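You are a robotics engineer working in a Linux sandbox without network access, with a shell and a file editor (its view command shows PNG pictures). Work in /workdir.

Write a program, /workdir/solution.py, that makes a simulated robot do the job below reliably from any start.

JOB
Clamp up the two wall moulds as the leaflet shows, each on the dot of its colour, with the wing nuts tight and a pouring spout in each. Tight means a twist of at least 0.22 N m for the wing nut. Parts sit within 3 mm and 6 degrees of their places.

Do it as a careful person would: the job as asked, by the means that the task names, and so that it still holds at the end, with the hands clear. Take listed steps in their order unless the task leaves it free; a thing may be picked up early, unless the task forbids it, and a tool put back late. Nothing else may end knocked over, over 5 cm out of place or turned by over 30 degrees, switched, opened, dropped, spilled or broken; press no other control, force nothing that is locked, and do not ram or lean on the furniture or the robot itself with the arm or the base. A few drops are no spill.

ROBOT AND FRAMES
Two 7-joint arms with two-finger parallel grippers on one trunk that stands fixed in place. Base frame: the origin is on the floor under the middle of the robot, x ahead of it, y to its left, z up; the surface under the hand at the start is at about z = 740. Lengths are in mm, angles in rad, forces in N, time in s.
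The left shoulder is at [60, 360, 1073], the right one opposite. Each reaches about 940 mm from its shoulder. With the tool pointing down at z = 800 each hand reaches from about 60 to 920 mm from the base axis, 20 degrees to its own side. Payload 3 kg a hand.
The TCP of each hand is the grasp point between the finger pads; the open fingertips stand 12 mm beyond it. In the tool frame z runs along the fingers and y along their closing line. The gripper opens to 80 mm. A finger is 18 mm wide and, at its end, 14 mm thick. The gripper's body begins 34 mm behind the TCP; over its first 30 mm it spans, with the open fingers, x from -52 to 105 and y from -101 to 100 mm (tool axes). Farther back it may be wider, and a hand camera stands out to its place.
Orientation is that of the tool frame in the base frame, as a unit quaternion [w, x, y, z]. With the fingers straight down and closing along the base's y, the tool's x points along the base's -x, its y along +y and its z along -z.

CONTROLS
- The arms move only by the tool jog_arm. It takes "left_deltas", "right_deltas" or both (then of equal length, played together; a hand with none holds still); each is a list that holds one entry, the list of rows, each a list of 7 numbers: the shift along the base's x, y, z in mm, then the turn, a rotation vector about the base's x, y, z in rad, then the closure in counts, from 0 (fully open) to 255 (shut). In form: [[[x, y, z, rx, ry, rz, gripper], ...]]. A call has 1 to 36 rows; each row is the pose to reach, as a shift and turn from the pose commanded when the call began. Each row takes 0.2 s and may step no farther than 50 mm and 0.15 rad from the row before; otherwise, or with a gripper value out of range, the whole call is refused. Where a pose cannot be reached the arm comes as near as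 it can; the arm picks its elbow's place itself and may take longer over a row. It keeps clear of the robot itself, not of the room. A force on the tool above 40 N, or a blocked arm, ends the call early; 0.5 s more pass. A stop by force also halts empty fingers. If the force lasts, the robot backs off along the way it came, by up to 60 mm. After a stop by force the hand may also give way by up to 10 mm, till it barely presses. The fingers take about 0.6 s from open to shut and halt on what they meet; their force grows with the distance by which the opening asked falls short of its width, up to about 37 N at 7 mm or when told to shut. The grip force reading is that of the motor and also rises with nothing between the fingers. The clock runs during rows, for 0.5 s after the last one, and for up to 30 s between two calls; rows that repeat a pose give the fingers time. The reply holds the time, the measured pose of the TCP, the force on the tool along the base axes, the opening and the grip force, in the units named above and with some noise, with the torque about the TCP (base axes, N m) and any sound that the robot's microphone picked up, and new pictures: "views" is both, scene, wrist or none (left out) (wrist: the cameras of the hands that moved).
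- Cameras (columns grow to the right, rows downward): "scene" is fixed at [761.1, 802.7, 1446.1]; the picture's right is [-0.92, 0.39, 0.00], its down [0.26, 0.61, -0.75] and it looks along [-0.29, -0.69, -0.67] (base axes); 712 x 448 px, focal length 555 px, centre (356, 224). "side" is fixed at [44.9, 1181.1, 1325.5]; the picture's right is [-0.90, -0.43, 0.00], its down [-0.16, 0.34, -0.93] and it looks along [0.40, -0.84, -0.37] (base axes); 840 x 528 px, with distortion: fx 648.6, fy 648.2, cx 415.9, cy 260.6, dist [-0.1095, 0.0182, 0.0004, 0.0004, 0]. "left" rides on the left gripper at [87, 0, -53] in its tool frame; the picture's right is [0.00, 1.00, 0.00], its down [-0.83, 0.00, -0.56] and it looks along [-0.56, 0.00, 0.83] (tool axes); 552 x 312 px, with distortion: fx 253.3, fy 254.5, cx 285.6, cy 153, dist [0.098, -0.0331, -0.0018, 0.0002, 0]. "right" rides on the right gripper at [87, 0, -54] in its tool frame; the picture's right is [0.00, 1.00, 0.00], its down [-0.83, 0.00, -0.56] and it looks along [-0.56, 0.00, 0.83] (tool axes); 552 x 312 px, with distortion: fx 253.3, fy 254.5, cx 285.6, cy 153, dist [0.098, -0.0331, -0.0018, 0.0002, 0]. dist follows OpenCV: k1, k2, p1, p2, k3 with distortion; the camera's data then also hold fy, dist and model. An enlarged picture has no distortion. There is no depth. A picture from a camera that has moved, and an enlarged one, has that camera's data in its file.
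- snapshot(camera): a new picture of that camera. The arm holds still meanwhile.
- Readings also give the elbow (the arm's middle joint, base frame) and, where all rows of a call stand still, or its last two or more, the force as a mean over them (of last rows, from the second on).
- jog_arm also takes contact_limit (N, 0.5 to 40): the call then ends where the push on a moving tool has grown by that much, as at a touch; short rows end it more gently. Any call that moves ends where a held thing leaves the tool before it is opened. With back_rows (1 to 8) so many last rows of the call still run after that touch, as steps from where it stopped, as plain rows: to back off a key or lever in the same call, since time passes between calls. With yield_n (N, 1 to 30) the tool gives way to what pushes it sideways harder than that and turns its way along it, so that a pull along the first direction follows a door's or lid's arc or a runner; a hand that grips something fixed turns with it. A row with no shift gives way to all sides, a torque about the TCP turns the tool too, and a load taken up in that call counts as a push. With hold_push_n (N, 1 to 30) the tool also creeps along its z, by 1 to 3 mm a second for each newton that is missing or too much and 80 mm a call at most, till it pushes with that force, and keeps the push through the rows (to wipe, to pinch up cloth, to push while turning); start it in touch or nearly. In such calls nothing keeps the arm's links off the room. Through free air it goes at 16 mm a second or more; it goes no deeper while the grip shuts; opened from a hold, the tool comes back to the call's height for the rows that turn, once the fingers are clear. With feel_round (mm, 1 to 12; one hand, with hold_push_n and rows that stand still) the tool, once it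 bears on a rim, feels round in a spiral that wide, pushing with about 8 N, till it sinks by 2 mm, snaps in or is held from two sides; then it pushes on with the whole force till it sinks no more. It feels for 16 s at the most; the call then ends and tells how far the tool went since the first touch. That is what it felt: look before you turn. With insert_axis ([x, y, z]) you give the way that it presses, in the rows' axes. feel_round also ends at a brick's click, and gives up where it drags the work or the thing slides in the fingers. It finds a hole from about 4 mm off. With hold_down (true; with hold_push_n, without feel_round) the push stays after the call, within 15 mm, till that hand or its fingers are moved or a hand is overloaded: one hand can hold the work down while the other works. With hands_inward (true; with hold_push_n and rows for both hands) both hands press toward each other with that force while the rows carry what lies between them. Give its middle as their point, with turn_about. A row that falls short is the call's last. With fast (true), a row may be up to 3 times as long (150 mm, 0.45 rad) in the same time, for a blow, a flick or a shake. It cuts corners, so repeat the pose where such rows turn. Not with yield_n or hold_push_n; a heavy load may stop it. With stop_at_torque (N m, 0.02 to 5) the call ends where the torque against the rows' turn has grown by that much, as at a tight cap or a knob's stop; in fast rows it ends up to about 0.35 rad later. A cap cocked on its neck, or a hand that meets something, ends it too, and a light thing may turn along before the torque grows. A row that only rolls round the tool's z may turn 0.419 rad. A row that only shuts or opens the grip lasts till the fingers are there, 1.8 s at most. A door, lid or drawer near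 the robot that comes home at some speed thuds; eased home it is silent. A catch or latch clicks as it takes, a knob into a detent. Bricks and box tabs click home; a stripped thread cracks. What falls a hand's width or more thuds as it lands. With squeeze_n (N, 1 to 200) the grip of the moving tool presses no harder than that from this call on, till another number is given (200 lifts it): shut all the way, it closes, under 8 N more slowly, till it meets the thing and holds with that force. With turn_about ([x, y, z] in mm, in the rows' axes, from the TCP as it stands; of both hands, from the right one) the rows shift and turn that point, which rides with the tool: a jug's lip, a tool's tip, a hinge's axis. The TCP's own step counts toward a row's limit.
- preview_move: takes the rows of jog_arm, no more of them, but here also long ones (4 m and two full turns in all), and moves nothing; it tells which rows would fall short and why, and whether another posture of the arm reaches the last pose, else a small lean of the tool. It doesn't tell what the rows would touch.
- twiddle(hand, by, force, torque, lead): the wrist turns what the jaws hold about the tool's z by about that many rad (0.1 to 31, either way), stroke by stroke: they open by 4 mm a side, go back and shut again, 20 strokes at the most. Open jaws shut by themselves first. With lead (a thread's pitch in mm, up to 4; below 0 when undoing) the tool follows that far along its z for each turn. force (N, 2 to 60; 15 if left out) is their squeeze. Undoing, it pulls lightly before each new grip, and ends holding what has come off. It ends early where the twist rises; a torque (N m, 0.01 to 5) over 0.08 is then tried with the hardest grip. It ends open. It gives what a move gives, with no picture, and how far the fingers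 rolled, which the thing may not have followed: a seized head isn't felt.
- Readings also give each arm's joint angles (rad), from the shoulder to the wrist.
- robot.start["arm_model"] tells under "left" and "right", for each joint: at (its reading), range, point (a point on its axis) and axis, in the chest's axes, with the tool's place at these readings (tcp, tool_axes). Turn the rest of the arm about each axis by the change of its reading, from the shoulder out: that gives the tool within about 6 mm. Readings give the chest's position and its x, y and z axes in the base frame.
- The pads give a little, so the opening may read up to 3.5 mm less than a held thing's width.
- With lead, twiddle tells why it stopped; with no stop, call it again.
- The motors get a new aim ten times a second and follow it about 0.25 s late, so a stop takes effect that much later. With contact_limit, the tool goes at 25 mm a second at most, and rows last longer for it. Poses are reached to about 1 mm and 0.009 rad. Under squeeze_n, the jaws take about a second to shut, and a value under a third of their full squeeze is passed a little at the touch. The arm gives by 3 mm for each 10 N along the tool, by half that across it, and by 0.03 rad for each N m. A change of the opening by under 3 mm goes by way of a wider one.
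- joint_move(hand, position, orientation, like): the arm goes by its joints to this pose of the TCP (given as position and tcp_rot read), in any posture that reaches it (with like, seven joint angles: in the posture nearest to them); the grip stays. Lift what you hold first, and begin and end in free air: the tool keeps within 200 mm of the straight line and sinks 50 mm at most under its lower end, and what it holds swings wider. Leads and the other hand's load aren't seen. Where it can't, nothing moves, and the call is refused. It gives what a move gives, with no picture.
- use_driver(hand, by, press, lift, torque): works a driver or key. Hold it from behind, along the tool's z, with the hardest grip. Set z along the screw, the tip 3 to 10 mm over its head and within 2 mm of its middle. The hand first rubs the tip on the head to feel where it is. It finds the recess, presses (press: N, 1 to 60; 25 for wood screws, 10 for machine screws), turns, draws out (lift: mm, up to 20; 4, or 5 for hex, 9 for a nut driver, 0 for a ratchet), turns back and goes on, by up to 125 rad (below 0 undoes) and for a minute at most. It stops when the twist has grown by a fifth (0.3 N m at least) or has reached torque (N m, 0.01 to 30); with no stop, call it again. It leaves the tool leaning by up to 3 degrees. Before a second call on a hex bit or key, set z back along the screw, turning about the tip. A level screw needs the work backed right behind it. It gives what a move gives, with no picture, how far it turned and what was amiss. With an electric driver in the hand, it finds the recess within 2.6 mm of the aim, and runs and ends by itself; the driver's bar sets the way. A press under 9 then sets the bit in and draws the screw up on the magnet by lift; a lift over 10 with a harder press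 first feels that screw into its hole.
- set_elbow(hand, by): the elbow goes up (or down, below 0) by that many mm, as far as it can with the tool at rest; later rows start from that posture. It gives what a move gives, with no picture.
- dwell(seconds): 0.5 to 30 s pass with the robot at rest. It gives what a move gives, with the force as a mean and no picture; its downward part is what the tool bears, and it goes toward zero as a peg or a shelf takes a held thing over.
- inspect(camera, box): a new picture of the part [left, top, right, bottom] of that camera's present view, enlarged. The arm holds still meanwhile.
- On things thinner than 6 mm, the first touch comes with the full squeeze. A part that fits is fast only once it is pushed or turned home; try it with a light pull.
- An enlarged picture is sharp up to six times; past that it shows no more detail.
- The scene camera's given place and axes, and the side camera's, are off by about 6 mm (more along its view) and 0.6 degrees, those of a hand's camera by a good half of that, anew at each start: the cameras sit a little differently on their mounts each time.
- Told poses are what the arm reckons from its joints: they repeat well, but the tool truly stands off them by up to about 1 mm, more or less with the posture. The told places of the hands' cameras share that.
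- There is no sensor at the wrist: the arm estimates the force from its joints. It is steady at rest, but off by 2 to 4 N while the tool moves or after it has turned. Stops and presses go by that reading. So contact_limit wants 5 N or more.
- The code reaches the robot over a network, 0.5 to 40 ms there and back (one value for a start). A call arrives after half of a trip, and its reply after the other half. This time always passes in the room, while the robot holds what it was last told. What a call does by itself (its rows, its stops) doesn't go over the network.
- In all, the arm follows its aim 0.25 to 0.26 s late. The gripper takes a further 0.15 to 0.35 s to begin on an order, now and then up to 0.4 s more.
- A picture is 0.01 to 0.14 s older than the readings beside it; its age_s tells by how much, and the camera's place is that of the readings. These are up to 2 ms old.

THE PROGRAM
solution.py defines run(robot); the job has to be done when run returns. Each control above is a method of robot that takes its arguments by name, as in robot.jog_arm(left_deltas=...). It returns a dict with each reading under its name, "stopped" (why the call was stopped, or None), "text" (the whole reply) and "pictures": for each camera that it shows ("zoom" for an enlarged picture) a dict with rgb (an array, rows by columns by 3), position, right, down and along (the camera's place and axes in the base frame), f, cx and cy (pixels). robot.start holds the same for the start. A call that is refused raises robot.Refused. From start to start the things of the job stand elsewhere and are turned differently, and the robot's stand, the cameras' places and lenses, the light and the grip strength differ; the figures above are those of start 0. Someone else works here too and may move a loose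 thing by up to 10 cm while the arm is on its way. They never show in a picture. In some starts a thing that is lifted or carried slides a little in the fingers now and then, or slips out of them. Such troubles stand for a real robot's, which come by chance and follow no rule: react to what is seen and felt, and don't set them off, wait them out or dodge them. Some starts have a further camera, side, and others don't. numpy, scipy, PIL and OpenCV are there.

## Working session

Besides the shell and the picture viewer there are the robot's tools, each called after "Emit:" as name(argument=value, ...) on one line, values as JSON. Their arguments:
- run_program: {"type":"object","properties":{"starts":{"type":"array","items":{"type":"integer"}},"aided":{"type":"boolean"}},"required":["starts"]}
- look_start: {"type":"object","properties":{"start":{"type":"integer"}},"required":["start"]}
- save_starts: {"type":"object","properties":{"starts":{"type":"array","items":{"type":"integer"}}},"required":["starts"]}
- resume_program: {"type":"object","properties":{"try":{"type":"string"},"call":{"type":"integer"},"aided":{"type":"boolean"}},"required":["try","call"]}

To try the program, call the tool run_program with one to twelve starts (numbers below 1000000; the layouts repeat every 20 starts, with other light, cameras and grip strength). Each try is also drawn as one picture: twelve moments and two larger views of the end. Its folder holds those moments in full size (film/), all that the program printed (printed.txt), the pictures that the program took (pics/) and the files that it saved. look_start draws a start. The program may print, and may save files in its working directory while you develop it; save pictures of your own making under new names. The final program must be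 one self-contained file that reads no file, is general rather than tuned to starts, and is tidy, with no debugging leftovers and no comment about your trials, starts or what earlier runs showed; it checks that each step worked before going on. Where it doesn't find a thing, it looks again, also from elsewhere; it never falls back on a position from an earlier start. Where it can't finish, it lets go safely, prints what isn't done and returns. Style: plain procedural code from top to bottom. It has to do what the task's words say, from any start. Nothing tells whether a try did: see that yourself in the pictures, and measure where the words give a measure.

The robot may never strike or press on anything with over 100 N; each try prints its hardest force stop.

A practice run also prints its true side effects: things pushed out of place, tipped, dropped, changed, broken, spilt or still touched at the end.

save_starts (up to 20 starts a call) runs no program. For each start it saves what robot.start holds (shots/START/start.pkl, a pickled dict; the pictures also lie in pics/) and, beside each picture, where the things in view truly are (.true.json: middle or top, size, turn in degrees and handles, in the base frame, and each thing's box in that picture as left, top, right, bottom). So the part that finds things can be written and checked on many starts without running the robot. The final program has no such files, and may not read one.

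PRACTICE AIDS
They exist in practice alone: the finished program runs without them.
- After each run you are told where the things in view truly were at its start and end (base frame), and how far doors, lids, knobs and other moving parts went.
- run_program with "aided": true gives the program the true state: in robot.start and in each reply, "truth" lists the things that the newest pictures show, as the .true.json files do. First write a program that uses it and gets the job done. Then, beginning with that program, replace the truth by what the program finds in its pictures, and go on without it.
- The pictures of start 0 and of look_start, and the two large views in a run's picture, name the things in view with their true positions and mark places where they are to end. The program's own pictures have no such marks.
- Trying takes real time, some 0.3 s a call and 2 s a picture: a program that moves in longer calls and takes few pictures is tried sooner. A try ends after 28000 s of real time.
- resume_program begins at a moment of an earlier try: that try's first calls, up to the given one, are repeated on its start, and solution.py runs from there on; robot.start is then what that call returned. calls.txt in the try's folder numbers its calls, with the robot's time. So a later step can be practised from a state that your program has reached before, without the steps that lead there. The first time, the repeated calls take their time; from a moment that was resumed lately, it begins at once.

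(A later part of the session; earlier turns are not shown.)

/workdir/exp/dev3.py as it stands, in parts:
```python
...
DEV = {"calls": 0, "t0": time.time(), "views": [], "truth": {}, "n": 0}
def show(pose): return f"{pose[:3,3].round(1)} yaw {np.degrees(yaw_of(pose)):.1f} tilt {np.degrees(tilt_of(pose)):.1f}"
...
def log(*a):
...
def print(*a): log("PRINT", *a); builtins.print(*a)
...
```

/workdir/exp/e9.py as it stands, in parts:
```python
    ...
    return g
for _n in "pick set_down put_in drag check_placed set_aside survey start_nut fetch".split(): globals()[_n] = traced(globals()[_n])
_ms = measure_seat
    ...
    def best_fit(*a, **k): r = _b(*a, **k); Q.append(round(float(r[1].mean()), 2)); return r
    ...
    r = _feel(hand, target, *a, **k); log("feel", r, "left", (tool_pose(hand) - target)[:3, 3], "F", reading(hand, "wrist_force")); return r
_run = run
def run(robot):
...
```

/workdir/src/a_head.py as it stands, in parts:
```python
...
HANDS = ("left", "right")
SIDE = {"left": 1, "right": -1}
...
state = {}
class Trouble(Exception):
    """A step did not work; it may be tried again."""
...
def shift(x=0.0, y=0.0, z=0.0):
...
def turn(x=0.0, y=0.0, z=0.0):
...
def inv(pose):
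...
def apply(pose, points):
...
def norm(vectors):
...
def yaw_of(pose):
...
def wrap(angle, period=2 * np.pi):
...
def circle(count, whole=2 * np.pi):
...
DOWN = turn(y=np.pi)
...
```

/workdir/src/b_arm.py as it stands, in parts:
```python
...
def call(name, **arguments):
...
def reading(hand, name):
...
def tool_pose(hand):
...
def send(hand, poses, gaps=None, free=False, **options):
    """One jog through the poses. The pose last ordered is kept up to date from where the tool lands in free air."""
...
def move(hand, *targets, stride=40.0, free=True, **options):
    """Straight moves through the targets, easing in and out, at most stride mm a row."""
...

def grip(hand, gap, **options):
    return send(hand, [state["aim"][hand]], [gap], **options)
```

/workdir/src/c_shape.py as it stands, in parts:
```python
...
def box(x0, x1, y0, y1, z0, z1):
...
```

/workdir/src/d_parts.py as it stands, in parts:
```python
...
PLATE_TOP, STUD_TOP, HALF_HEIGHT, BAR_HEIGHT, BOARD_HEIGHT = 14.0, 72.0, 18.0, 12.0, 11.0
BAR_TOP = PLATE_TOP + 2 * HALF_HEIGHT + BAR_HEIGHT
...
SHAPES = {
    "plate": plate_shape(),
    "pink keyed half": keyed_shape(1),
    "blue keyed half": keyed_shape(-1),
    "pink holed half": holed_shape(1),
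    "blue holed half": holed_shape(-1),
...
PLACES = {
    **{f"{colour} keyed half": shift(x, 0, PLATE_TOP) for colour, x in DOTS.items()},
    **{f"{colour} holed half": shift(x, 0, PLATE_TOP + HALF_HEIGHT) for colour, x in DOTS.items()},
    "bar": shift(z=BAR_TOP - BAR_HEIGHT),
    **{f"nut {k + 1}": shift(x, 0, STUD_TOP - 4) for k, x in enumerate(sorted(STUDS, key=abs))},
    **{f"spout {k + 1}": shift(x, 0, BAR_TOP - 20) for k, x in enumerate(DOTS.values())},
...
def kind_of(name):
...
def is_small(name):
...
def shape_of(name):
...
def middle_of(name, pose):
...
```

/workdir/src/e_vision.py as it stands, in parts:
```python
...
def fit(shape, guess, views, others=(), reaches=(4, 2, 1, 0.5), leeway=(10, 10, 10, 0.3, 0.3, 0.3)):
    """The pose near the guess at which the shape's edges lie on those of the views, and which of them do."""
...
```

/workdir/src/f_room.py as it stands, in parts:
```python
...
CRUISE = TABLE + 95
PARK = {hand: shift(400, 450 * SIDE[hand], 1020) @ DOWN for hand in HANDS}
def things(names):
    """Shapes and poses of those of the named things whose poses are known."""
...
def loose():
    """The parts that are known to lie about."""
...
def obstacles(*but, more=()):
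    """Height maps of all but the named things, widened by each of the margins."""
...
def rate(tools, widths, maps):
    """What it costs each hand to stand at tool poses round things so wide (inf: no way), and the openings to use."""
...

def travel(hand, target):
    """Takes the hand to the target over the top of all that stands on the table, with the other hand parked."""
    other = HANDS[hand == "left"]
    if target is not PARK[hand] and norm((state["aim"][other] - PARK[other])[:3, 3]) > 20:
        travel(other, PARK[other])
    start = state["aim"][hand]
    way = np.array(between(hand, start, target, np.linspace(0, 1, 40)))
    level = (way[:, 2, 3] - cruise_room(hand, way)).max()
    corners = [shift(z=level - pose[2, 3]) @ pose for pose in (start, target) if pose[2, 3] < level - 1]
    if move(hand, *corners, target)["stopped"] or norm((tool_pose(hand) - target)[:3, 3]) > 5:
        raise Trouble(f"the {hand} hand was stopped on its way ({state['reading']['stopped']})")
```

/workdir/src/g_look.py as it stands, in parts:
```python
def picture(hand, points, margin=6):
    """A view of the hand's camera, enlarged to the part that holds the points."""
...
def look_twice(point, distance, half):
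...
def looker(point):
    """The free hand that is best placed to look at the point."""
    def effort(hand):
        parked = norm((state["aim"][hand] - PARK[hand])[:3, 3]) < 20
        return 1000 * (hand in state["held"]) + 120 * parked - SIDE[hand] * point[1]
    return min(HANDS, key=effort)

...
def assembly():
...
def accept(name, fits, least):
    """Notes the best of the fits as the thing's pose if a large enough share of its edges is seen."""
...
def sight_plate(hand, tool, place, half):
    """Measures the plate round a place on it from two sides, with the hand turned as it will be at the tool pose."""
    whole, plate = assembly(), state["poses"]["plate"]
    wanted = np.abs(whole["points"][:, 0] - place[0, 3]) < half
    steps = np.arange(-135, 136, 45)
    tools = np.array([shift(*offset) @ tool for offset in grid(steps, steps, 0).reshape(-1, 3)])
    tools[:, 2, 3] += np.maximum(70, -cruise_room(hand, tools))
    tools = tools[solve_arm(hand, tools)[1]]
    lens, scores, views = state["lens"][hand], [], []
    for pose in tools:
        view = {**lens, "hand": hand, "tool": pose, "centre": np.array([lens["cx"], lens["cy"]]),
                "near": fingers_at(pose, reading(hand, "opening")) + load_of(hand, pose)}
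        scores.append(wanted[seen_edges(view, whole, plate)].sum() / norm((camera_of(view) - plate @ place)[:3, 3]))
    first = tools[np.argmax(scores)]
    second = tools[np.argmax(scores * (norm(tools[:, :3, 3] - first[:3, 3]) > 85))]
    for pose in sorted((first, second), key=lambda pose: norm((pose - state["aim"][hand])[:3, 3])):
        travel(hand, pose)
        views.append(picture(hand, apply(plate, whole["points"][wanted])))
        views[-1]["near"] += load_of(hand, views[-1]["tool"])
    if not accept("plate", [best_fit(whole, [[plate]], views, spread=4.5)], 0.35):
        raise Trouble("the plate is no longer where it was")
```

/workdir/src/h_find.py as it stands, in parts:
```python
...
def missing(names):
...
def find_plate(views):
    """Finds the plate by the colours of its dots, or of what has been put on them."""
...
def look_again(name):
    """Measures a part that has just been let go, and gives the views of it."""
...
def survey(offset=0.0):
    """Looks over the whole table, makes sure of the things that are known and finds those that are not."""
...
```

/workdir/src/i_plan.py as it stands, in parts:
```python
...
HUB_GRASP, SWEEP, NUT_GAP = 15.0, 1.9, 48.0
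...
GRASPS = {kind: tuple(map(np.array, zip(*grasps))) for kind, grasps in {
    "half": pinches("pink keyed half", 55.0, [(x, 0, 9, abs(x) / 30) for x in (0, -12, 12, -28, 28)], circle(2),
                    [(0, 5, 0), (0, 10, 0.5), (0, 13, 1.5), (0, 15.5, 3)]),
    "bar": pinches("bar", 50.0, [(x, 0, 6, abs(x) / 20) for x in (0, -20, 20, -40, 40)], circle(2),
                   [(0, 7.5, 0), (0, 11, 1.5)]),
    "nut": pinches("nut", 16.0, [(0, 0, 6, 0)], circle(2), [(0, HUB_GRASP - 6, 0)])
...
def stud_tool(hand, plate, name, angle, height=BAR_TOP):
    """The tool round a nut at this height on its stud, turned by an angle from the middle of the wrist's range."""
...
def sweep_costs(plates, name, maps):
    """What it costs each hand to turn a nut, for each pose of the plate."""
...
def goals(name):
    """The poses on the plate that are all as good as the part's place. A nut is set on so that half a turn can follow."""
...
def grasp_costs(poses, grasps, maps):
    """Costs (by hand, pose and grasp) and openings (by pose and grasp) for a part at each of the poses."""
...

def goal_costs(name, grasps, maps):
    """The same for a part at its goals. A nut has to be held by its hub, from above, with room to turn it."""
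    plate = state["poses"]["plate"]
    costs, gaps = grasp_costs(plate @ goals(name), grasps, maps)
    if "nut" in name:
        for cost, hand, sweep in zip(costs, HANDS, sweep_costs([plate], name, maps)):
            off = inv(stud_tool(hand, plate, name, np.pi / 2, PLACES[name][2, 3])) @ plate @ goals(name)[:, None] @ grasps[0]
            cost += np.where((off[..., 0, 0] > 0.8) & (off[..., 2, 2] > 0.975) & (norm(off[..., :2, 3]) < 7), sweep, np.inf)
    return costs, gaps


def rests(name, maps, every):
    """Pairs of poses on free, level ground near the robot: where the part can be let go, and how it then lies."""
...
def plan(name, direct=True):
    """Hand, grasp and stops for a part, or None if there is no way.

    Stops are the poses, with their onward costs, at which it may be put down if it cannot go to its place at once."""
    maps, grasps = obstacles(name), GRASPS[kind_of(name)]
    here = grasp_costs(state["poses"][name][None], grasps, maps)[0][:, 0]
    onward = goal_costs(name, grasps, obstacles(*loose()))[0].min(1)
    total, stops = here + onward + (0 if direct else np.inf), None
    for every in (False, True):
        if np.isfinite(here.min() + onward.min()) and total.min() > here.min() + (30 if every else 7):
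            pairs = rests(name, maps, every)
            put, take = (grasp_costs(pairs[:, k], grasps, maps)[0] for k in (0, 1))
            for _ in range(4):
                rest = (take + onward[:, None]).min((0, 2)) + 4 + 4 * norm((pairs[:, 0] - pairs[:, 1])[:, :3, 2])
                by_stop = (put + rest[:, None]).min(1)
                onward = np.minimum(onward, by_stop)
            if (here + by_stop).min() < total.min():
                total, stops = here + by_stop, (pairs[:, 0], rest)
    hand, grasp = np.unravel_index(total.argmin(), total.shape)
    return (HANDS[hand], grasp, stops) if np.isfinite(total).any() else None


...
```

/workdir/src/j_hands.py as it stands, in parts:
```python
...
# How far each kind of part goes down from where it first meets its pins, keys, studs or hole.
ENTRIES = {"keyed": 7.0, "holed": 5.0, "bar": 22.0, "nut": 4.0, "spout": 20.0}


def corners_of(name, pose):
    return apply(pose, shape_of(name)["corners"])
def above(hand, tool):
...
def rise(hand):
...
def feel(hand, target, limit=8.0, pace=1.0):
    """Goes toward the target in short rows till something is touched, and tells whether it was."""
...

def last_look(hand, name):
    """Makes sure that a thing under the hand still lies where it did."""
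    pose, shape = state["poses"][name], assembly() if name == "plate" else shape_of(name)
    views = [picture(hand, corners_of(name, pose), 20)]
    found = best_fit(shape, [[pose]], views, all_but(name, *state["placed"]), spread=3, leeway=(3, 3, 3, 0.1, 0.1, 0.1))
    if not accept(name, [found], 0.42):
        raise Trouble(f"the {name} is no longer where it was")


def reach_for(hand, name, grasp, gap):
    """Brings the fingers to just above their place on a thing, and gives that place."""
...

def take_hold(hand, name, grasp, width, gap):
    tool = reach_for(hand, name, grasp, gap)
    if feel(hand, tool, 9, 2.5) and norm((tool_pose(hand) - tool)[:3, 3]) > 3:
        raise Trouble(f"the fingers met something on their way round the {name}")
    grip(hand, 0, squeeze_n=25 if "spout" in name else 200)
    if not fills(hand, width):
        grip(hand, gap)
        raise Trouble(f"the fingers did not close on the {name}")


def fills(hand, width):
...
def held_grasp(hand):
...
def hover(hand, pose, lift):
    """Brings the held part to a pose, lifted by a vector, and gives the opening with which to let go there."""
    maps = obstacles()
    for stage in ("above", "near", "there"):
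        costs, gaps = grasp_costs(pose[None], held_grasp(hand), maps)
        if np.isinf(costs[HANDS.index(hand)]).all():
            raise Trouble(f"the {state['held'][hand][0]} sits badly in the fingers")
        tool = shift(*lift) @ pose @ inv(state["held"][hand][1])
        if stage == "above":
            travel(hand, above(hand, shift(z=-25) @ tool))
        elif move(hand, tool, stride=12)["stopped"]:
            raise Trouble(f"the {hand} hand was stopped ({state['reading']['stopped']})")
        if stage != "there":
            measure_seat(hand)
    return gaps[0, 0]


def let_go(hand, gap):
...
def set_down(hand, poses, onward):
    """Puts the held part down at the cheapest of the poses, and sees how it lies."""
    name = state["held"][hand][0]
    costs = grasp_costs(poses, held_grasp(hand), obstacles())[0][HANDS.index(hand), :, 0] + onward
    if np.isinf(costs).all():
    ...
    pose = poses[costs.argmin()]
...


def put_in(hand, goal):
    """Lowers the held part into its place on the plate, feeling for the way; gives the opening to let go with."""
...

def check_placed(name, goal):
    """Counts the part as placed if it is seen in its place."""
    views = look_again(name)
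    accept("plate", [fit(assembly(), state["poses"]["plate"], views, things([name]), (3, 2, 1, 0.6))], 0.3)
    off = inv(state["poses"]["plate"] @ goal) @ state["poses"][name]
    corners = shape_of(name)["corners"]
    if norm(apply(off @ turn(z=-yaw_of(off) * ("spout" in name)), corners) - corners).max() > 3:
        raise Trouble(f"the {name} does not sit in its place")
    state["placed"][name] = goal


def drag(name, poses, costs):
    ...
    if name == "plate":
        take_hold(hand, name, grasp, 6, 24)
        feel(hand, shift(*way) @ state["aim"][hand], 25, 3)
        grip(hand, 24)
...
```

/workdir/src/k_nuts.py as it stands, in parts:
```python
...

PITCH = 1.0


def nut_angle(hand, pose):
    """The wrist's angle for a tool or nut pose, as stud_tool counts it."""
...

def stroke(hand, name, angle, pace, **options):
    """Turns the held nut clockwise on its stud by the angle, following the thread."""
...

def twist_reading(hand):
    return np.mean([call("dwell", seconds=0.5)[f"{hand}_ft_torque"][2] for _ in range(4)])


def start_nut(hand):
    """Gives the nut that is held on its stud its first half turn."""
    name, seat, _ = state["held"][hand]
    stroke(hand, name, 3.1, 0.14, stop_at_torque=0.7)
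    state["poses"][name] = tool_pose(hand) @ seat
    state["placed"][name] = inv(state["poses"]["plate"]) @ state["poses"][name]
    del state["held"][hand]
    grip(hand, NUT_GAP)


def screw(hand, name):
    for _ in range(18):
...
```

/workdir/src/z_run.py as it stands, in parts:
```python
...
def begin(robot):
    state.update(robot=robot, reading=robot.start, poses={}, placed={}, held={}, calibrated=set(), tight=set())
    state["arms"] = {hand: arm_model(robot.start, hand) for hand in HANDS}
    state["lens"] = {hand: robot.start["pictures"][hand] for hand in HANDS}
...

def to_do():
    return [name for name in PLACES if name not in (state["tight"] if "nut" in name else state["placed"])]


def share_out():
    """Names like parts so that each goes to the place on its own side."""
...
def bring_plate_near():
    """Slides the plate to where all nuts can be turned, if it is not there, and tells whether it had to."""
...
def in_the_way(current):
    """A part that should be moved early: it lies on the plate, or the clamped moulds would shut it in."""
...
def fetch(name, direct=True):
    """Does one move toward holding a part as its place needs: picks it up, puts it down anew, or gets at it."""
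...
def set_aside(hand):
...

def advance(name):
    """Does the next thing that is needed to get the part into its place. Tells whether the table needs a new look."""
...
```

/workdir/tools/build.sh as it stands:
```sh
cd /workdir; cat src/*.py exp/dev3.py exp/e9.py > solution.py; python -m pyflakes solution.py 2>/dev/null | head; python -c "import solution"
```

View /workdir/view/a.png

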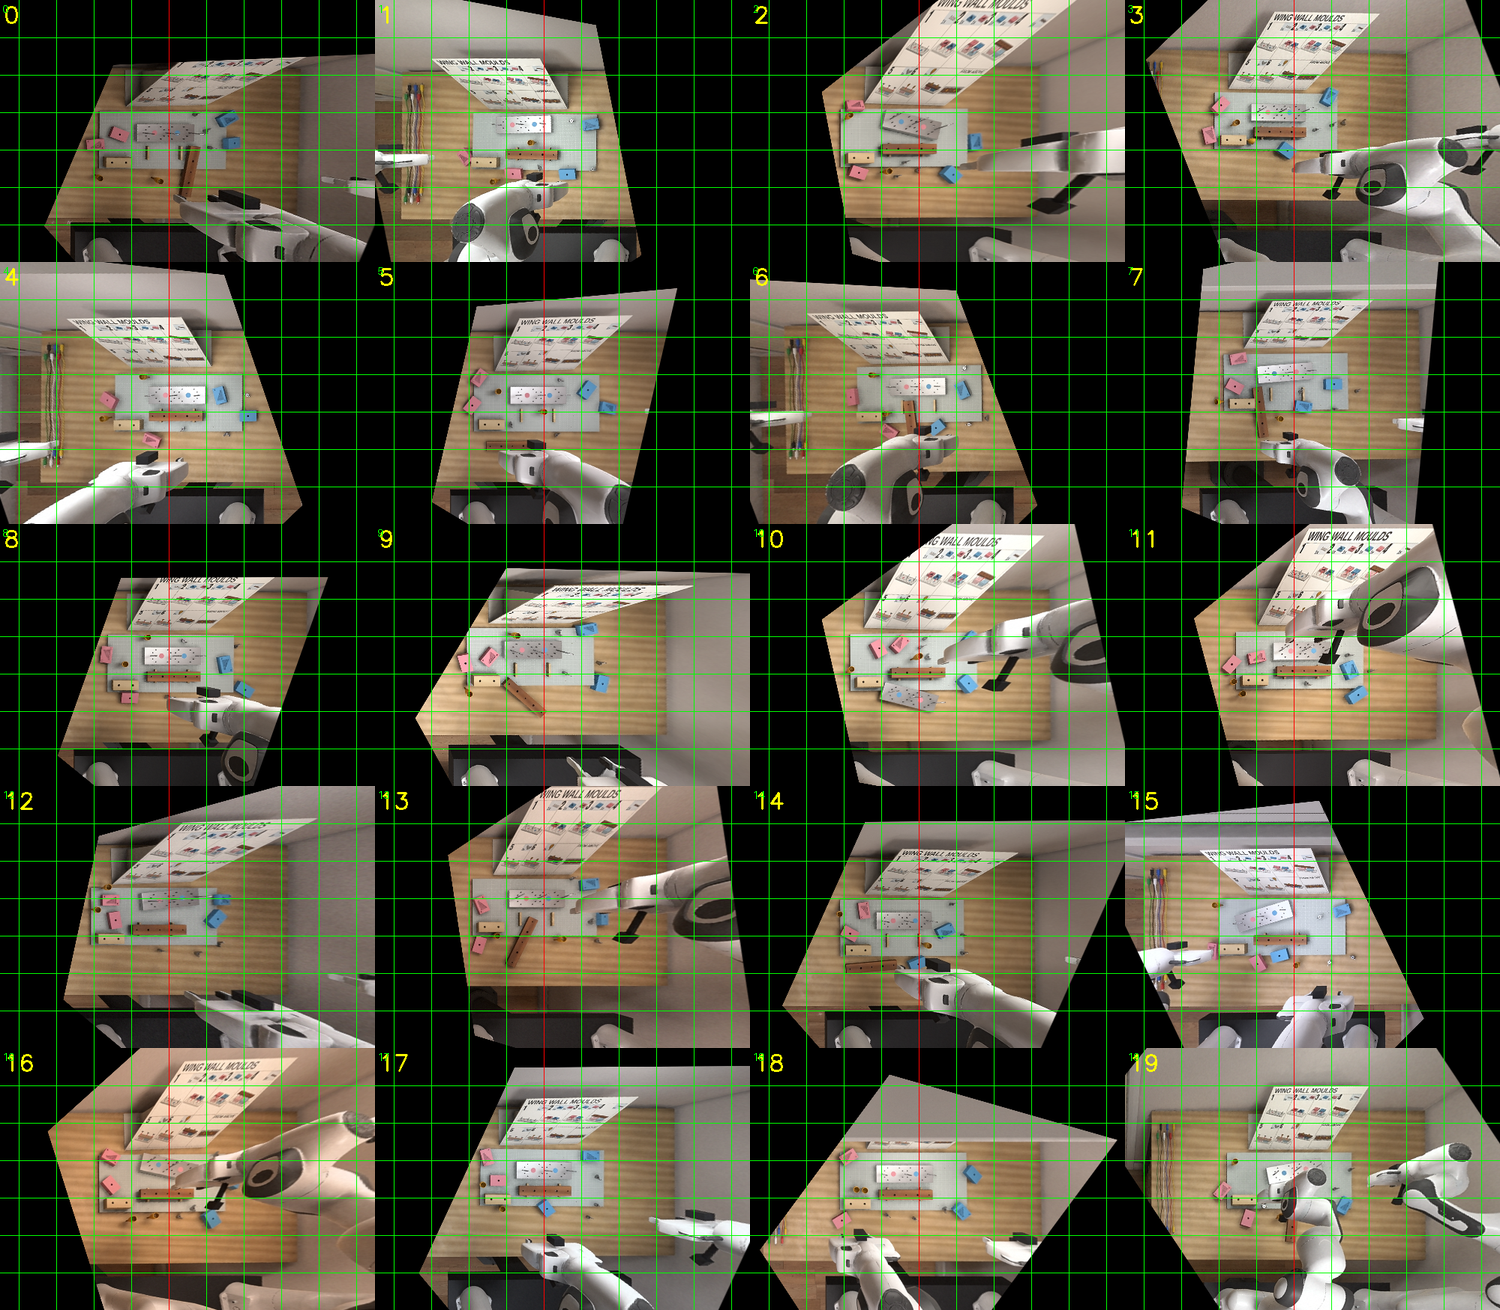

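```bash
cd /workdir && git init -q 2>/dev/null; printf 'runs/\nshots/\nview/\nstart*/\n__pycache__/\n*.pkl\n' > .gitignore; git add -A >/dev/null 2>&1; git commit -qm "before recovery" 2>&1 | tail -1; cp -r src /tmp/src_v1
python - <<'E'
def sub(f,a,b):
    s=open(f).read(); assert s.count(a)==1,(f,a,s.count(a)); open(f,'w').write(s.replace(a,b))
sub('src/b_arm.py','''def grip(hand''','''def lift_elbow(hand):
    """Brings the elbow back up where it has crept to the side, toward the wall or the other arm."""
    if abs(reading(hand, "joint angles")[2]) > 0.25:
        call("set_elbow", hand=hand, by=120)
        state["aim"][hand], state["landings"][hand] = tool_pose(hand), 0


def grip(hand''')
sub('src/f_room.py','''    start = state["aim"][hand]
    way = np''','''    lift_elbow(hand)
    start = state["aim"][hand]
    way = np''')
sub('src/g_look.py','''0.35):
        raise Trouble("the plate is no longer''','''0.35):
        find_plate(look_twice(plate[:3, 3], 400, (180, 260, 0)))
        raise Trouble("the plate is no longer''')
sub('src/i_plan.py','''def goal_costs(name, grasps, maps):''','''def goal_costs(name, grasps, maps, drop=0.0):''')
sub('src/i_plan.py','''grasp_costs(plate @ goals(name), grasps, maps)''','''grasp_costs(shift(z=drop) @ plate @ goals(name), grasps, maps)''')
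sub('src/i_plan.py','''grasps, maps)[0][:, 0]
''','''grasps, maps)[0][:, 0] + state["misgivings"][name]
''')
sub('src/j_hands.py','''"spout": 20.0}
''','''"spout": 20.0}
# How far a part may sink when it is let go because the fingertips have touched down first.
DROP = 2.5
''')
sub('src/j_hands.py','''    take_hold(hand, name, grasp, width, gap)
    seat''','''    tool = reach_for(hand, name, grasp, gap)
    if not take_hold(hand, tool, width):
        state["misgivings"][name] += 3 * (norm((GRASPS[kind_of(name)][0] - grasp)[:, :3, 3]) < 5)
        raise Trouble(f"the fingers did not get hold of the {name}")
    seat''')
sub('src/j_hands.py','''def take_hold(hand, name, grasp, width, gap):
    tool = reach_for(hand, name, grasp, gap)
    if feel(hand, tool, 9, 2.5) and norm((tool_pose(hand) - tool)[:3, 3]) > 3:
        raise Trouble(f"the fingers met something on their way round the {name}")
    grip(hand, 0, squeeze_n=25 if "spout" in name else 200)
    if not fills(hand, width):
        grip(hand, gap)
        raise Trouble(f"the fingers did not close on the {name}")
''','''def take_hold(hand, tool, width, squeeze=200):
    """Feels the way to the tool pose and shuts the fingers there. Tells whether they hold a thing so wide."""
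    gap = state["gap"][hand]
    if all(feel(hand, tool, 9, 2.5) and norm((tool_pose(hand) - tool)[:3, 3]) > 3 for _ in range(2)):
        return False
    grip(hand, 0, squeeze_n=squeeze)
    held = fills(hand, width)
    if not held:
        grip(hand, gap)
    return held
''')
sub('src/j_hands.py','''take_hold(hand, tool, width):
        state''','''take_hold(hand, tool, width, 25 if "spout" in name else 200):
        state''')
sub('src/j_hands.py','''        take_hold(hand, name, grasp, 6, 24)
''','''        if not take_hold(hand, reach_for(hand, name, grasp, 24), 6):
            raise Trouble("the fingers did not get hold of the plate")
''')
sub('src/j_hands.py','''grasp_costs(pose[None], held_grasp(hand), maps)''','''grasp_costs(shift(z=DROP) @ pose[None], held_grasp(hand), maps)''')
sub('src/j_hands.py','''grasp_costs(poses, held_grasp(hand), obstacles())''','''grasp_costs(shift(z=DROP) @ poses, held_grasp(hand), obstacles())''')
sub('src/j_hands.py','''def put_in(hand''','''def put_away(hand):
    """Lowers what the hand holds onto free ground by touch alone, and lets go."""
    name, seat, _ = state["held"][hand]
    tools = np.array([shift(*middle_of(name, pose)[:2], CRUISE) @ turn(z=yaw_of(pose @ inv(seat) @ DOWN)) @ DOWN
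                      for pose in rests(name, obstacles(), every=False)[:, 0]])
    costs = rate(shift(z=-65) @ tools, np.full(len(tools), 68), obstacles())[0][HANDS.index(hand)]
    travel(hand, above(hand, tools[costs.argmin()]))
    for _ in range(3):
        if feel(hand, shift(z=-90) @ state["aim"][hand], 8, 2.5):
            break
    let_go(hand, min(reading(hand, "opening") + 24, 80))


def put_in(hand''')
s=open('src/k_nuts.py').read()
i=s.index('def stroke'); 
s=s[:i].replace('PITCH = 1.0\n','PITCH = 1.0\nTWIST = 0.4  # N m that a nut is to bear, well over the 0.22 that is asked\n')+'''def stroke(hand, angle, pace, **options):
    """Turns the gripped nut clockwise on its stud by the angle, following the thread."""
    plate, start = state["poses"]["plate"], state["aim"][hand]
    axis = shift(*start[:3, 3] - plate[:3, 3]) @ plate
    if hand in state["held"]:
        axis[:3, 3] = (start @ state["held"][hand][1])[:3, 3]
    angles = np.linspace(0, angle, int(angle / pace) + 2)[1:]
    return send(hand, [axis @ turn(z=-a) @ shift(z=-PITCH * a / (2 * np.pi)) @ inv(axis) @ start for a in angles], **options)


def roll_to(hand, tool):
    """Takes the open fingers round the nut to the tool pose."""
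    angle = nut_angle(hand, state["aim"][hand]) - nut_angle(hand, tool)
    for part in (0.5, 0.5) if abs(angle) > 3.1 else (1,):
        angles = np.linspace(0, part * angle, int(abs(part * angle) / 0.39) + 2)[1:]
        send(hand, [state["aim"][hand] @ turn(z=a) for a in angles])
    move(hand, tool, stride=10)


def watch_nut(hand, name):
    """With the hand over a nut: measures where the plate is, and how the nut stands on its stud."""
    nut = state["placed"].pop(name)
    views = [picture(hand, apply(state["poses"]["plate"] @ nut, box(-40, 40, -40, 40, -10, 20)))]
    seen = accept("plate", [best_fit(assembly(), [[state["poses"]["plate"]]], views, things([name]), spread=4.5,
                                     leeway=(3, 3, 1, 0.003, 0.003, 0.05))], 0.25)
    stud = state["poses"]["plate"] @ shift(PLACES[name][0, 3], 0, nut[2, 3])
    groups = [[stud @ shift(z=z) @ turn(z=yaw) for yaw in circle(24, np.pi)] for z in (-1.5, 0, 1.5)]
    if seen and not accept(name, [best_fit(SHAPES["nut"], groups, views, things(["plate"]), spread=1.5,
                                           leeway=(0.3, 0.3, 3, 0.02, 0.02, 0.3))], 0.35):
        raise Trouble(f"the {name} is not to be seen on its stud")
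    state["placed"][name] = inv(state["poses"]["plate"]) @ state["poses"][name]
    if not seen:
        raise Trouble("the plate is no longer where it was")
    return state["placed"][name]


def twist_reading(hand):
    return np.mean([call("dwell", seconds=0.5)[f"{hand}_ft_torque"][2] for _ in range(4)])


def start_nut(hand):
    """Gives the nut that is held on its stud its first half turn."""
    name, seat, _ = state["held"][hand]
    stroke(hand, 3.1, 0.14, stop_at_torque=0.6)
    state["poses"][name] = tool_pose(hand) @ seat
    state["placed"][name] = inv(state["poses"]["plate"]) @ state["poses"][name]
    del state["held"][hand]
    grip(hand, NUT_GAP)


def go_to_nut(name):
    """Lowers the open fingers of the better placed hand round a nut on its stud, and tells which hand that is."""
    plate = state["poses"]["plate"]
    costs = sweep_costs([plate], name, obstacles(name, "plate"))[:, 0] + [0.5 * parked(hand) for hand in HANDS]
    if np.isinf(costs).all():
        raise Trouble(f"the {name} is out of reach")
    hand = HANDS[costs.argmin()]
    travel(hand, above(hand, stud_tool(hand, plate, name, np.pi / 2)))
    grip(hand, NUT_GAP, squeeze_n=200)
    height = watch_nut(hand, name)[2, 3]
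    tool = stud_tool(hand, state["poses"]["plate"], name, np.pi / 2, height + 2)
    if not arrive(hand, tool):
        raise Trouble(f"the fingers met something on their way round the {name}")
    return hand


def feel_tight(hand, room, step):
    """Turns the gripped nut on in short steps till it resists, and gives the torque that is read then."""
    idle = twist_reading(hand)
    while room > 0.05:
        stroke(hand, min(step, room), 0.101, stop_at_torque=0.45)
        room -= step
        twist = reading(hand, "ft_torque")[2] - idle
        if twist > TWIST and twist_reading(hand) - idle > TWIST + 0.08:
            return twist_reading(hand)
        step = 0.1 if twist > 0.2 else min(step + 0.02, 0.3)
    return None


def screw(hand, name):
    """Turns a nut down stroke by stroke till it bears the twist. That eases the other nuts, unless it hardly turns."""
    nut, turned_by = watch_nut(hand, name), 0.0
    for _ in range(24):
        angle = wrap(nut_angle(hand, state["poses"][name]) - SWEEP + np.pi / 2, np.pi) + SWEEP - np.pi / 2
        roll_to(hand, stud_tool(hand, state["poses"]["plate"], name, angle, max(nut[2, 3], BAR_TOP)))
        grip(hand, 0)
        room, loaded = min(angle + SWEEP, 3.1), None
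        if nut[2, 3] > BAR_TOP + 2.2 and name not in state["down"]:
            stroke(hand, room, 0.39, stop_at_torque=0.6)
        else:
            loaded = feel_tight(hand, room, 0.1 if name in state["down"] else 0.3)
        rolled = angle - nut_angle(hand, tool_pose(hand))
        grip(hand, NUT_GAP)
        before, nut = nut, watch_nut(hand, name)
        turned_by += rolled + wrap(yaw_of(before) - yaw_of(nut) - rolled, np.pi)
        if loaded is not None and nut[2, 3] < BAR_TOP + 2.2:
            state["down"].add(name)
            if loaded - twist_reading(hand) > TWIST:
                state["tight"] = {name} | (state["tight"] if turned_by < 0.3 else set())
                return rise(hand)
    raise Trouble(f"the {name} does not come tight")
'''
open('src/k_nuts.py','w').write(s)
sub('src/j_hands.py','''def last_look(''','''def arrive(hand, tool):
    """Feels the way to a tool pose, and tells whether the hand got there."""
    return any(not feel(hand, tool, 9, 2.5) or norm((tool_pose(hand) - tool)[:3, 3]) < 3 for _ in range(2))


def last_look(''')
sub('src/j_hands.py','''    if all(feel(hand, tool, 9, 2.5) and norm((tool_pose(hand) - tool)[:3, 3]) > 3 for _ in range(2)):''','''    if not arrive(hand, tool):''')
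sub('src/f_room.py','''def travel(''','''def parked(hand):
    return norm((state["aim"][hand] - PARK[hand])[:3, 3]) < 20


def travel(''')
sub('src/f_room.py','''norm((state["aim"][other] - PARK[other])[:3, 3]) > 20''','''not parked(other)''')
sub('src/g_look.py','''    def effort(hand):
        parked = norm((state["aim"][hand] - PARK[hand])[:3, 3]) < 20
        return 1000 * (hand in state["held"]) + 120 * parked - SIDE[hand] * point[1]
    return min(HANDS, key=effort)''','''    return min(HANDS, key=lambda hand: 1000 * (hand in state["held"]) + 120 * parked(hand) - SIDE[hand] * point[1])''')
sub('src/j_hands.py','''def check_placed(name, goal):
    """Counts the part as placed if it is seen in its place."""
    views = look_again(name)
    accept("plate", [fit(assembly(), state["poses"]["plate"], views, things([name]), (3, 2, 1, 0.6))], 0.3)
    off = inv(state["poses"]["plate"] @ goal) @ state["poses"][name]
    corners = shape_of(name)["corners"]
    if norm(apply(off @ turn(z=-yaw_of(off) * ("spout" in name)), corners) - corners).max() > 3:
        raise Trouble(f"the {name} does not sit in its place")
    state["placed"][name] = goal
''','''def nearest_goal(name):
    """The goal that is nearest to where a part lies, and how far its corners are from it."""
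    own, corners = inv(state["poses"]["plate"]) @ state["poses"][name], shape_of(name)["corners"]
    if is_small(name):
        goal = PLACES[name] @ turn(z=yaw_of(own))
        goal[2, 3] = np.clip(own[2, 3], BAR_TOP, STUD_TOP - 2) if "nut" in name else goal[2, 3]
    else:
        goal = max(goals(name), key=lambda goal: goal[:3, 0] @ own[:3, 0])
    return goal, norm(apply(own, corners) - apply(goal, corners)).max()


def check_placed(name):
    """Counts the part as placed if it is seen in its place, and tells whether it is."""
    views = look_again(name)
    accept("plate", [fit(assembly(), state["poses"]["plate"], views, things([name]), (3, 2, 1, 0.6))], 0.3)
    goal, miss = nearest_goal(name)
    if miss < 3:
        state["placed"][name] = goal
    return miss < 3
''')
s=open('src/z_run.py').read()
s=s.replace('''calibrated=set(), tight=set())
''','''calibrated=set(), down=set(), tight=set())
    state["misgivings"] = {name: np.zeros(len(GRASPS[kind_of(name)][0])) for name in PLACES}
''')
i=s.index('def advance')
s=s[:i]+'''def deliver(hand, name):
    """Puts the held part into its place, or down on the table if it cannot go there as it sits in the fingers."""
    held = state["held"][hand][0]
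    costs = goal_costs(held, held_grasp(hand), obstacles(), DROP)[0][HANDS.index(hand), :, 0]
    if held != name or np.isinf(costs).all():
        return set_aside(hand)
    gap = put_in(hand, goals(name)[costs.argmin()])
    if "nut" in name:
        start_nut(hand)
        return screw(hand, name)
    let_go(hand, gap)
    if not check_placed(name):
        raise Trouble(f"the {name} does not sit in its place")


def advance(name):
    """Does the next thing that is needed to get the part into its place."""
    share_out()
    if state["held"]:
        deliver(next(iter(state["held"])), name)
    elif missing([name]):
        raise Trouble(f"the {name} has not been found")
    elif bring_plate_near():
        survey()
    elif name in state["placed"]:
        screw(go_to_nut(name), name)
    elif nearest_goal(name)[1] > 6 or not check_placed(name):
        other = in_the_way(name)
        fetch(other or name, direct=other is None)


def free_hands(keep):
    """Opens fingers that are shut on a fixed thing and puts away what is held, unless it may be kept and sits well."""
    for hand in HANDS:
        opening = reading(hand, "opening")
        if opening < 0.8:
            state["held"].pop(hand, None)
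        elif hand not in state["held"] and state["gap"][hand] == 0:
            grip(hand, min(opening + 12, 80))
        elif hand in state["held"] and not (keep and fills(hand, state["held"][hand][2])):
            put_away(hand)


def recover(setbacks):
    """After a setback, a part that is still held gets one more try; otherwise the table is looked over anew."""
    call("dwell", seconds=1)
    free_hands(keep=setbacks % 2)
    if not state["held"]:
        survey((0, 0, -60, 50, -30, 25)[setbacks % 6])


def attempt(step, *arguments):
    """Does a step, and tells whether it worked."""
    try:
        step(*arguments)
    except (Trouble, state["robot"].Refused) as trouble:
        print(f"Setback: {trouble}")
        return False
    return True


def run(robot):
    begin(robot)
    setbacks, sure = dict.fromkeys(PLACES, 0), False
    for _ in range(150):
        name = next(iter(to_do()), None)
        if name is None or setbacks[name] > 9:
            break
        sure = attempt(advance, name) if sure else attempt(recover, setbacks[name])
        setbacks[name] += not sure
    attempt(free_hands, False)
    for hand in sorted(HANDS, key=parked):
        attempt(travel, hand, PARK[hand])
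    print(f"Not done: {', '.join(to_do())}" if to_do() else "Both moulds are clamped up.")
'''
s=s.replace('''def to_do():
    return [name for name in PLACES if name not in (state["tight"] if "nut" in name else state["placed"])]
''','''def to_do():
    """The parts that still need work, in order. Nuts that have been eased are tightened again before the spouts go in."""
    names = [name for name in PLACES if name not in (state["tight"] if "nut" in name else state["placed"])]
    return sorted(names, key=lambda name: ("spout" in name, name in state["down"]))
''')
open('src/z_run.py','w').write(s)
s=open('exp/e9.py').read()
s=s.replace('start_nut fetch"','start_nut fetch put_away screw go_to_nut recover"')
s=s.replace('''_run = run''','''def twist_reading(hand):
    T = np.array([call("dwell", seconds=0.5)[f"{hand}_ft_torque"][2] for _ in range(4)]); log("twist", T, T.mean().round(2)); return T.mean()
_stroke = stroke
def stroke(hand, angle, pace, **k):
    r = _stroke(hand, angle, pace, **k); DEV.setdefault("T", []).append(f"{angle:.2f}:{reading(hand, 'ft_torque')[2]}{'!' if r['stopped'] else ''}"); return r
_watch = watch_nut
def watch_nut(hand, name):
    if DEV.get("T"): log("strokes", *DEV.pop("T"))
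    p = _watch(hand, name); log("NUT", name, f"z {p[2,3]:.2f} yaw {wrap(yaw_of(p), np.pi):.2f}", "plate", show(state["poses"]["plate"]), sorted(state["tight"])); return p
_ng = nearest_goal
def nearest_goal(name):
    r = _ng(name)
    if r[1] < 20: log("miss", name, round(r[1], 2))
    return r
_run = run''')
open('exp/e9.py','w').write(s)
E
bash tools/build.sh
```

```text
bash: line 94: git: command not found
```

```bash
cd /workdir && cat > tools/ed.py <<'E'
def sub(f,a,b):
    f='/workdir/'+f; s=open(f).read(); assert s.count(a)==1,(f,a,s.count(a)); open(f,'w').write(s.replace(a,b))
def redef(f,name,text):
    import re
    f='/workdir/'+f; s=open(f).read(); i=s.index(f'def {name}('); m=re.search(r'\n\n\n(?=\S)',s[i:]); j=i+m.start()+1 if m else len(s)
    open(f,'w').write(s[:i]+text.lstrip('\n')+s[j+(2 if not text else 0):])
E
python - <<'E'
exec(open('tools/ed.py').read())
redef('src/z_run.py','share_out','''
def share_out():
    """Names like parts so that each goes to the place on its own side, or stays in the place where it is."""
    def cost(poses):
        ways = np.array([norm((state["poses"]["plate"] @ PLACES[name] - pose)[:2, 3]) for name, pose in zip(names, poses)])
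        return (ways ** 2 + 1e6 * (ways > 6)).sum()

    for kind in ("nut", "spout"):
        names = [name for name in loose() if kind in name]
        state["poses"].update(zip(names, min(itertools.permutations(pose for _, pose in things(names)), key=cost)))
''')
E
bash tools/build.sh
```

```text
(no output)
```

Emit:
run_program(starts=[2,3,8,9], aided=true)

```text
start 2: the program ran to its end; ended at 965 s after 557 calls; force stops 0; side effects: none; picture: runs/018_start2/film.png
truly, at the start (base frame, mm): clamp plate middle [717.0, 71.0, 787.0], turned 77.0 degrees; keyed mould half middle [817.0, 360.0, 759.0], turned -91.0 degrees; holed mould half middle [473.0, 340.0, 755.0], turned 74.0 degrees; pouring spout middle [477.0, 208.0, 763.0], turned -116.0 degrees; keyed mould half middle [631.0, -269.0, 751.0], turned 5.0 degrees; holed mould half middle [461.0, -142.0, 755.0], turned -127.0 degrees; pouring spout middle [747.0, 409.0, 774.0], turned -179.0 degrees; clamp bar middle [590.0, 95.0, 769.0], turned -90.0 degrees; wing nut middle [525.0, 101.0, 761.0], turned -61.0 degrees; wing nut middle [454.0, 131.0, 750.0], turned -67.0 degrees; wing nut middle [485.0, 20.0, 750.0], turned 166.0 degrees; moulding work board middle [655.0, 95.0, 758.0], turned -90.0 degrees
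truly, at the end (base frame, mm): clamp plate middle [717.0, 71.0, 787.0], turned 77.0 degrees; keyed mould half middle [817.0, 359.0, 759.0], turned -92.0 degrees; holed mould half middle [473.0, 340.0, 755.0], turned 74.0 degrees; pouring spout middle [477.0, 208.0, 763.0], turned -116.0 degrees; keyed mould half middle [631.0, -269.0, 751.0], turned 5.0 degrees; holed mould half middle [461.0, -142.0, 755.0], turned -127.0 degrees; pouring spout middle [747.0, 409.0, 774.0], turned -179.0 degrees; clamp bar middle [590.0, 95.0, 769.0], turned -90.0 degrees; wing nut middle [525.0, 101.0, 761.0], turned -61.0 degrees; wing nut middle [454.0, 131.0, 750.0], turned -67.0 degrees; wing nut middle [485.0, 20.0, 750.0], turned 166.0 degrees; yellow plug middle [390.0, 708.0, 746.0], turned -91.0 degrees; red plug middle [342.0, 725.0, 746.0], turned -91.0 degrees; blue plug middle [390.0, 742.0, 746.0], turned -91.0 degrees; white plug middle [342.0, 759.0, 746.0], turned -91.0 degrees; black plug middle [390.0, 776.0, 746.0], turned -91.0 degrees
Setback: the pink keyed half is not where it was left
Setback: the pink keyed half is not where it was left
Setback: the pink keyed half is not where it was left
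Setback: the pink keyed half is not where it was left
Setback: the pink keyed half is not where it was left
Setback: the pink keyed half is not where it was left
Setback: the pink keyed half is not where it was left
Setback: the pink keyed half is not where it was left
Setback: the pink keyed half is not where it was left
Setback: the pink keyed half is not where it was left
Not done: pink keyed half, blue keyed half, pink holed half, blue holed half, bar, nut 1, nut 2, nut 3, spout 1, spout 2
1027 s

start 3: the program ran to its end; ended at 2266 s after 1719 calls; force stops 0; side effects: none; picture: runs/018_start3/film.png
truly, at the start (base frame, mm): clamp plate middle [795.0, 95.0, 787.0], turned -90.0 degrees; keyed mould half middle [673.0, 458.0, 757.0], turned 12.0 degrees; holed mould half middle [827.0, 402.0, 760.0], turned 137.0 degrees; pouring spout middle [728.0, 338.0, 774.0], turned 18.0 degrees; keyed mould half middle [883.0, -176.0, 762.0], turned 153.0 degrees; holed mould half middle [597.0, 49.0, 758.0], turned -120.0 degrees; pouring spout middle [647.0, 250.0, 763.0], turned 173.0 degrees; clamp bar middle [690.0, 95.0, 769.0], turned -90.0 degrees; wing nut middle [709.0, -106.0, 761.0], turned 98.0 degrees; wing nut middle [735.0, -197.0, 761.0], turned 142.0 degrees; wing nut middle [752.0, -270.0, 750.0], turned 0.0 degrees; moulding work board middle [755.0, 95.0, 758.0], turned -90.0 degrees
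truly, at the end (base frame, mm): clamp plate middle [783.0, 80.0, 787.0], turned -96.0 degrees; keyed mould half middle [789.0, 137.0, 776.0], turned -96.0 degrees; holed mould half middle [790.0, 137.0, 792.0], turned -96.0 degrees; pouring spout middle [789.0, 137.0, 816.0], turned -49.0 degrees; keyed mould half middle [777.0, 22.0, 776.0], turned -96.0 degrees; holed mould half middle [777.0, 22.0, 792.0], turned -96.0 degrees; pouring spout middle [777.0, 21.0, 816.0], turned -146.0 degrees; clamp bar middle [783.0, 80.0, 807.0], turned -96.0 degrees; wing nut middle [795.0, 195.0, 823.0], turned 72.0 degrees; wing nut middle [783.0, 80.0, 823.0], turned 70.0 degrees; wing nut middle [770.0, -35.0, 823.0], turned 58.0 degrees; yellow plug middle [491.0, 708.0, 746.0], turned -91.0 degrees; red plug middle [443.0, 725.0, 746.0], turned -91.0 degrees; blue plug middle [491.0, 742.0, 746.0], turned -91.0 degrees; white plug middle [443.0, 759.0, 746.0], turned -91.0 degrees; black plug middle [491.0, 776.0, 746.0], turned -91.0 degrees
Setback: the left hand was stopped on its way (stopped in row 6 (left hand): the held thing left the tool; the commanded pose is now the measured one)
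Setback: the nut 2 sits badly in the fingers
Setback: the nut 3 is no longer where it was
Both moulds are clamped up.
3126 s

start 8: the program ran to its end; ended at 2603 s after 1955 calls; force stops 0; side effects: none; picture: runs/018_start8/film.png
truly, at the start (base frame, mm): clamp plate middle [695.0, -5.0, 787.0], turned -90.0 degrees; keyed mould half middle [700.0, 334.0, 760.0], turned -6.0 degrees; holed mould half middle [478.0, 213.0, 755.0], turned 90.0 degrees; pouring spout middle [786.0, 140.0, 774.0], turned 144.0 degrees; keyed mould half middle [652.0, -276.0, 762.0], turned -169.0 degrees; holed mould half middle [520.0, -389.0, 749.0], turned -121.0 degrees; pouring spout middle [653.0, 251.0, 774.0], turned -1.0 degrees; clamp bar middle [590.0, -5.0, 769.0], turned -90.0 degrees; wing nut middle [773.0, -64.0, 761.0], turned -127.0 degrees; wing nut middle [478.0, 7.0, 747.0], turned 91.0 degrees; wing nut middle [747.0, -349.0, 750.0], turned -48.0 degrees; moulding work board middle [655.0, -5.0, 758.0], turned -90.0 degrees
truly, at the end (base frame, mm): clamp plate middle [708.0, -3.0, 787.0], turned -93.0 degrees; keyed mould half middle [711.0, 55.0, 776.0], turned -93.0 degrees; holed mould half middle [711.0, 55.0, 792.0], turned 87.0 degrees; pouring spout middle [706.0, -61.0, 816.0], turned 111.0 degrees; keyed mould half middle [705.0, -60.0, 776.0], turned -93.0 degrees; holed mould half middle [705.0, -61.0, 792.0], turned -93.0 degrees; pouring spout middle [711.0, 56.0, 816.0], turned 25.0 degrees; clamp bar middle [708.0, -3.0, 807.0], turned -93.0 degrees; wing nut middle [708.0, -3.0, 823.0], turned 90.0 degrees; wing nut middle [714.0, 113.0, 823.0], turned 83.0 degrees; wing nut middle [702.0, -118.0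, 823.0], turned -94.0 degrees; red lead middle [621.0, 624.0, 742.0]; white lead middle [621.0, 658.0, 742.0]; yellow lead middle [669.0, 607.0, 742.0]; blue lead middle [669.0, 641.0, 742.0]; black lead middle [669.0, 675.0, 742.0]
Setback: the pink holed half is not where it was left
Setback: the pink holed half is not where it was left
Setback: the bar does not go into its place
Setback: the nut 2 sits badly in the fingers
Setback: the nut 3 sits badly in the fingers
Both moulds are clamped up.
3756 s

start 9: the program ran to its end; ended at 2730 s after 1932 calls; force stops 0; side effects: none; picture: runs/018_start9/film.png
truly, at the start (base frame, mm): clamp plate middle [745.0, 95.0, 787.0], turned -90.0 degrees; keyed mould half middle [708.0, 318.0, 762.0], turned -40.0 degrees; holed mould half middle [678.0, 439.0, 757.0], turned -165.0 degrees; pouring spout middle [537.0, 432.0, 763.0], turned -40.0 degrees; keyed mould half middle [849.0, -182.0, 762.0], turned 101.0 degrees; holed mould half middle [567.0, -267.0, 749.0], turned -14.0 degrees; pouring spout middle [825.0, 207.0, 774.0], turned -135.0 degrees; clamp bar middle [495.0, 131.0, 753.0], turned -131.0 degrees; wing nut middle [832.0, -40.0, 761.0], turned 6.0 degrees; wing nut middle [622.0, -75.0, 761.0], turned 62.0 degrees; wing nut middle [670.0, -269.0, 750.0], turned -71.0 degrees; moulding work board middle [705.0, 95.0, 758.0], turned -90.0 degrees
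truly, at the end (base frame, mm): clamp plate middle [746.0, 109.0, 787.0], turned -89.0 degrees; keyed mould half middle [745.0, 168.0, 776.0], turned -90.0 degrees; holed mould half middle [745.0, 168.0, 792.0], turned -90.0 degrees; pouring spout middle [745.0, 168.0, 816.0], turned 136.0 degrees; keyed mould half middle [746.0, 52.0, 776.0], turned -89.0 degrees; holed mould half middle [747.0, 52.0, 792.0], turned -89.0 degrees; pouring spout middle [747.0, 52.0, 816.0], turned 177.0 degrees; clamp bar middle [746.0, 110.0, 807.0], turned -90.0 degrees; wing nut middle [745.0, 225.0, 823.0], turned 80.0 degrees; wing nut middle [746.0, 109.0, 823.0], turned 79.0 degrees; wing nut middle [747.0, -7.0, 823.0], turned -93.0 degrees
Setback: the blue keyed half is not where it was left
Setback: the blue keyed half is not where it was left
Setback: the blue keyed half is not where it was left
Setback: the blue keyed half is not where it was left
Setback: the blue keyed half is not where it was left
Setback: the blue keyed half is not where it was left
Setback: the blue keyed half sits badly in the fingers
Setback: the plate is no longer where it was
Setback: the left hand was stopped on its way (stopped in row 7 (left hand): the held thing left the tool; the commanded pose is now the measured one)
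Both moulds are clamped up.
3856 s
```

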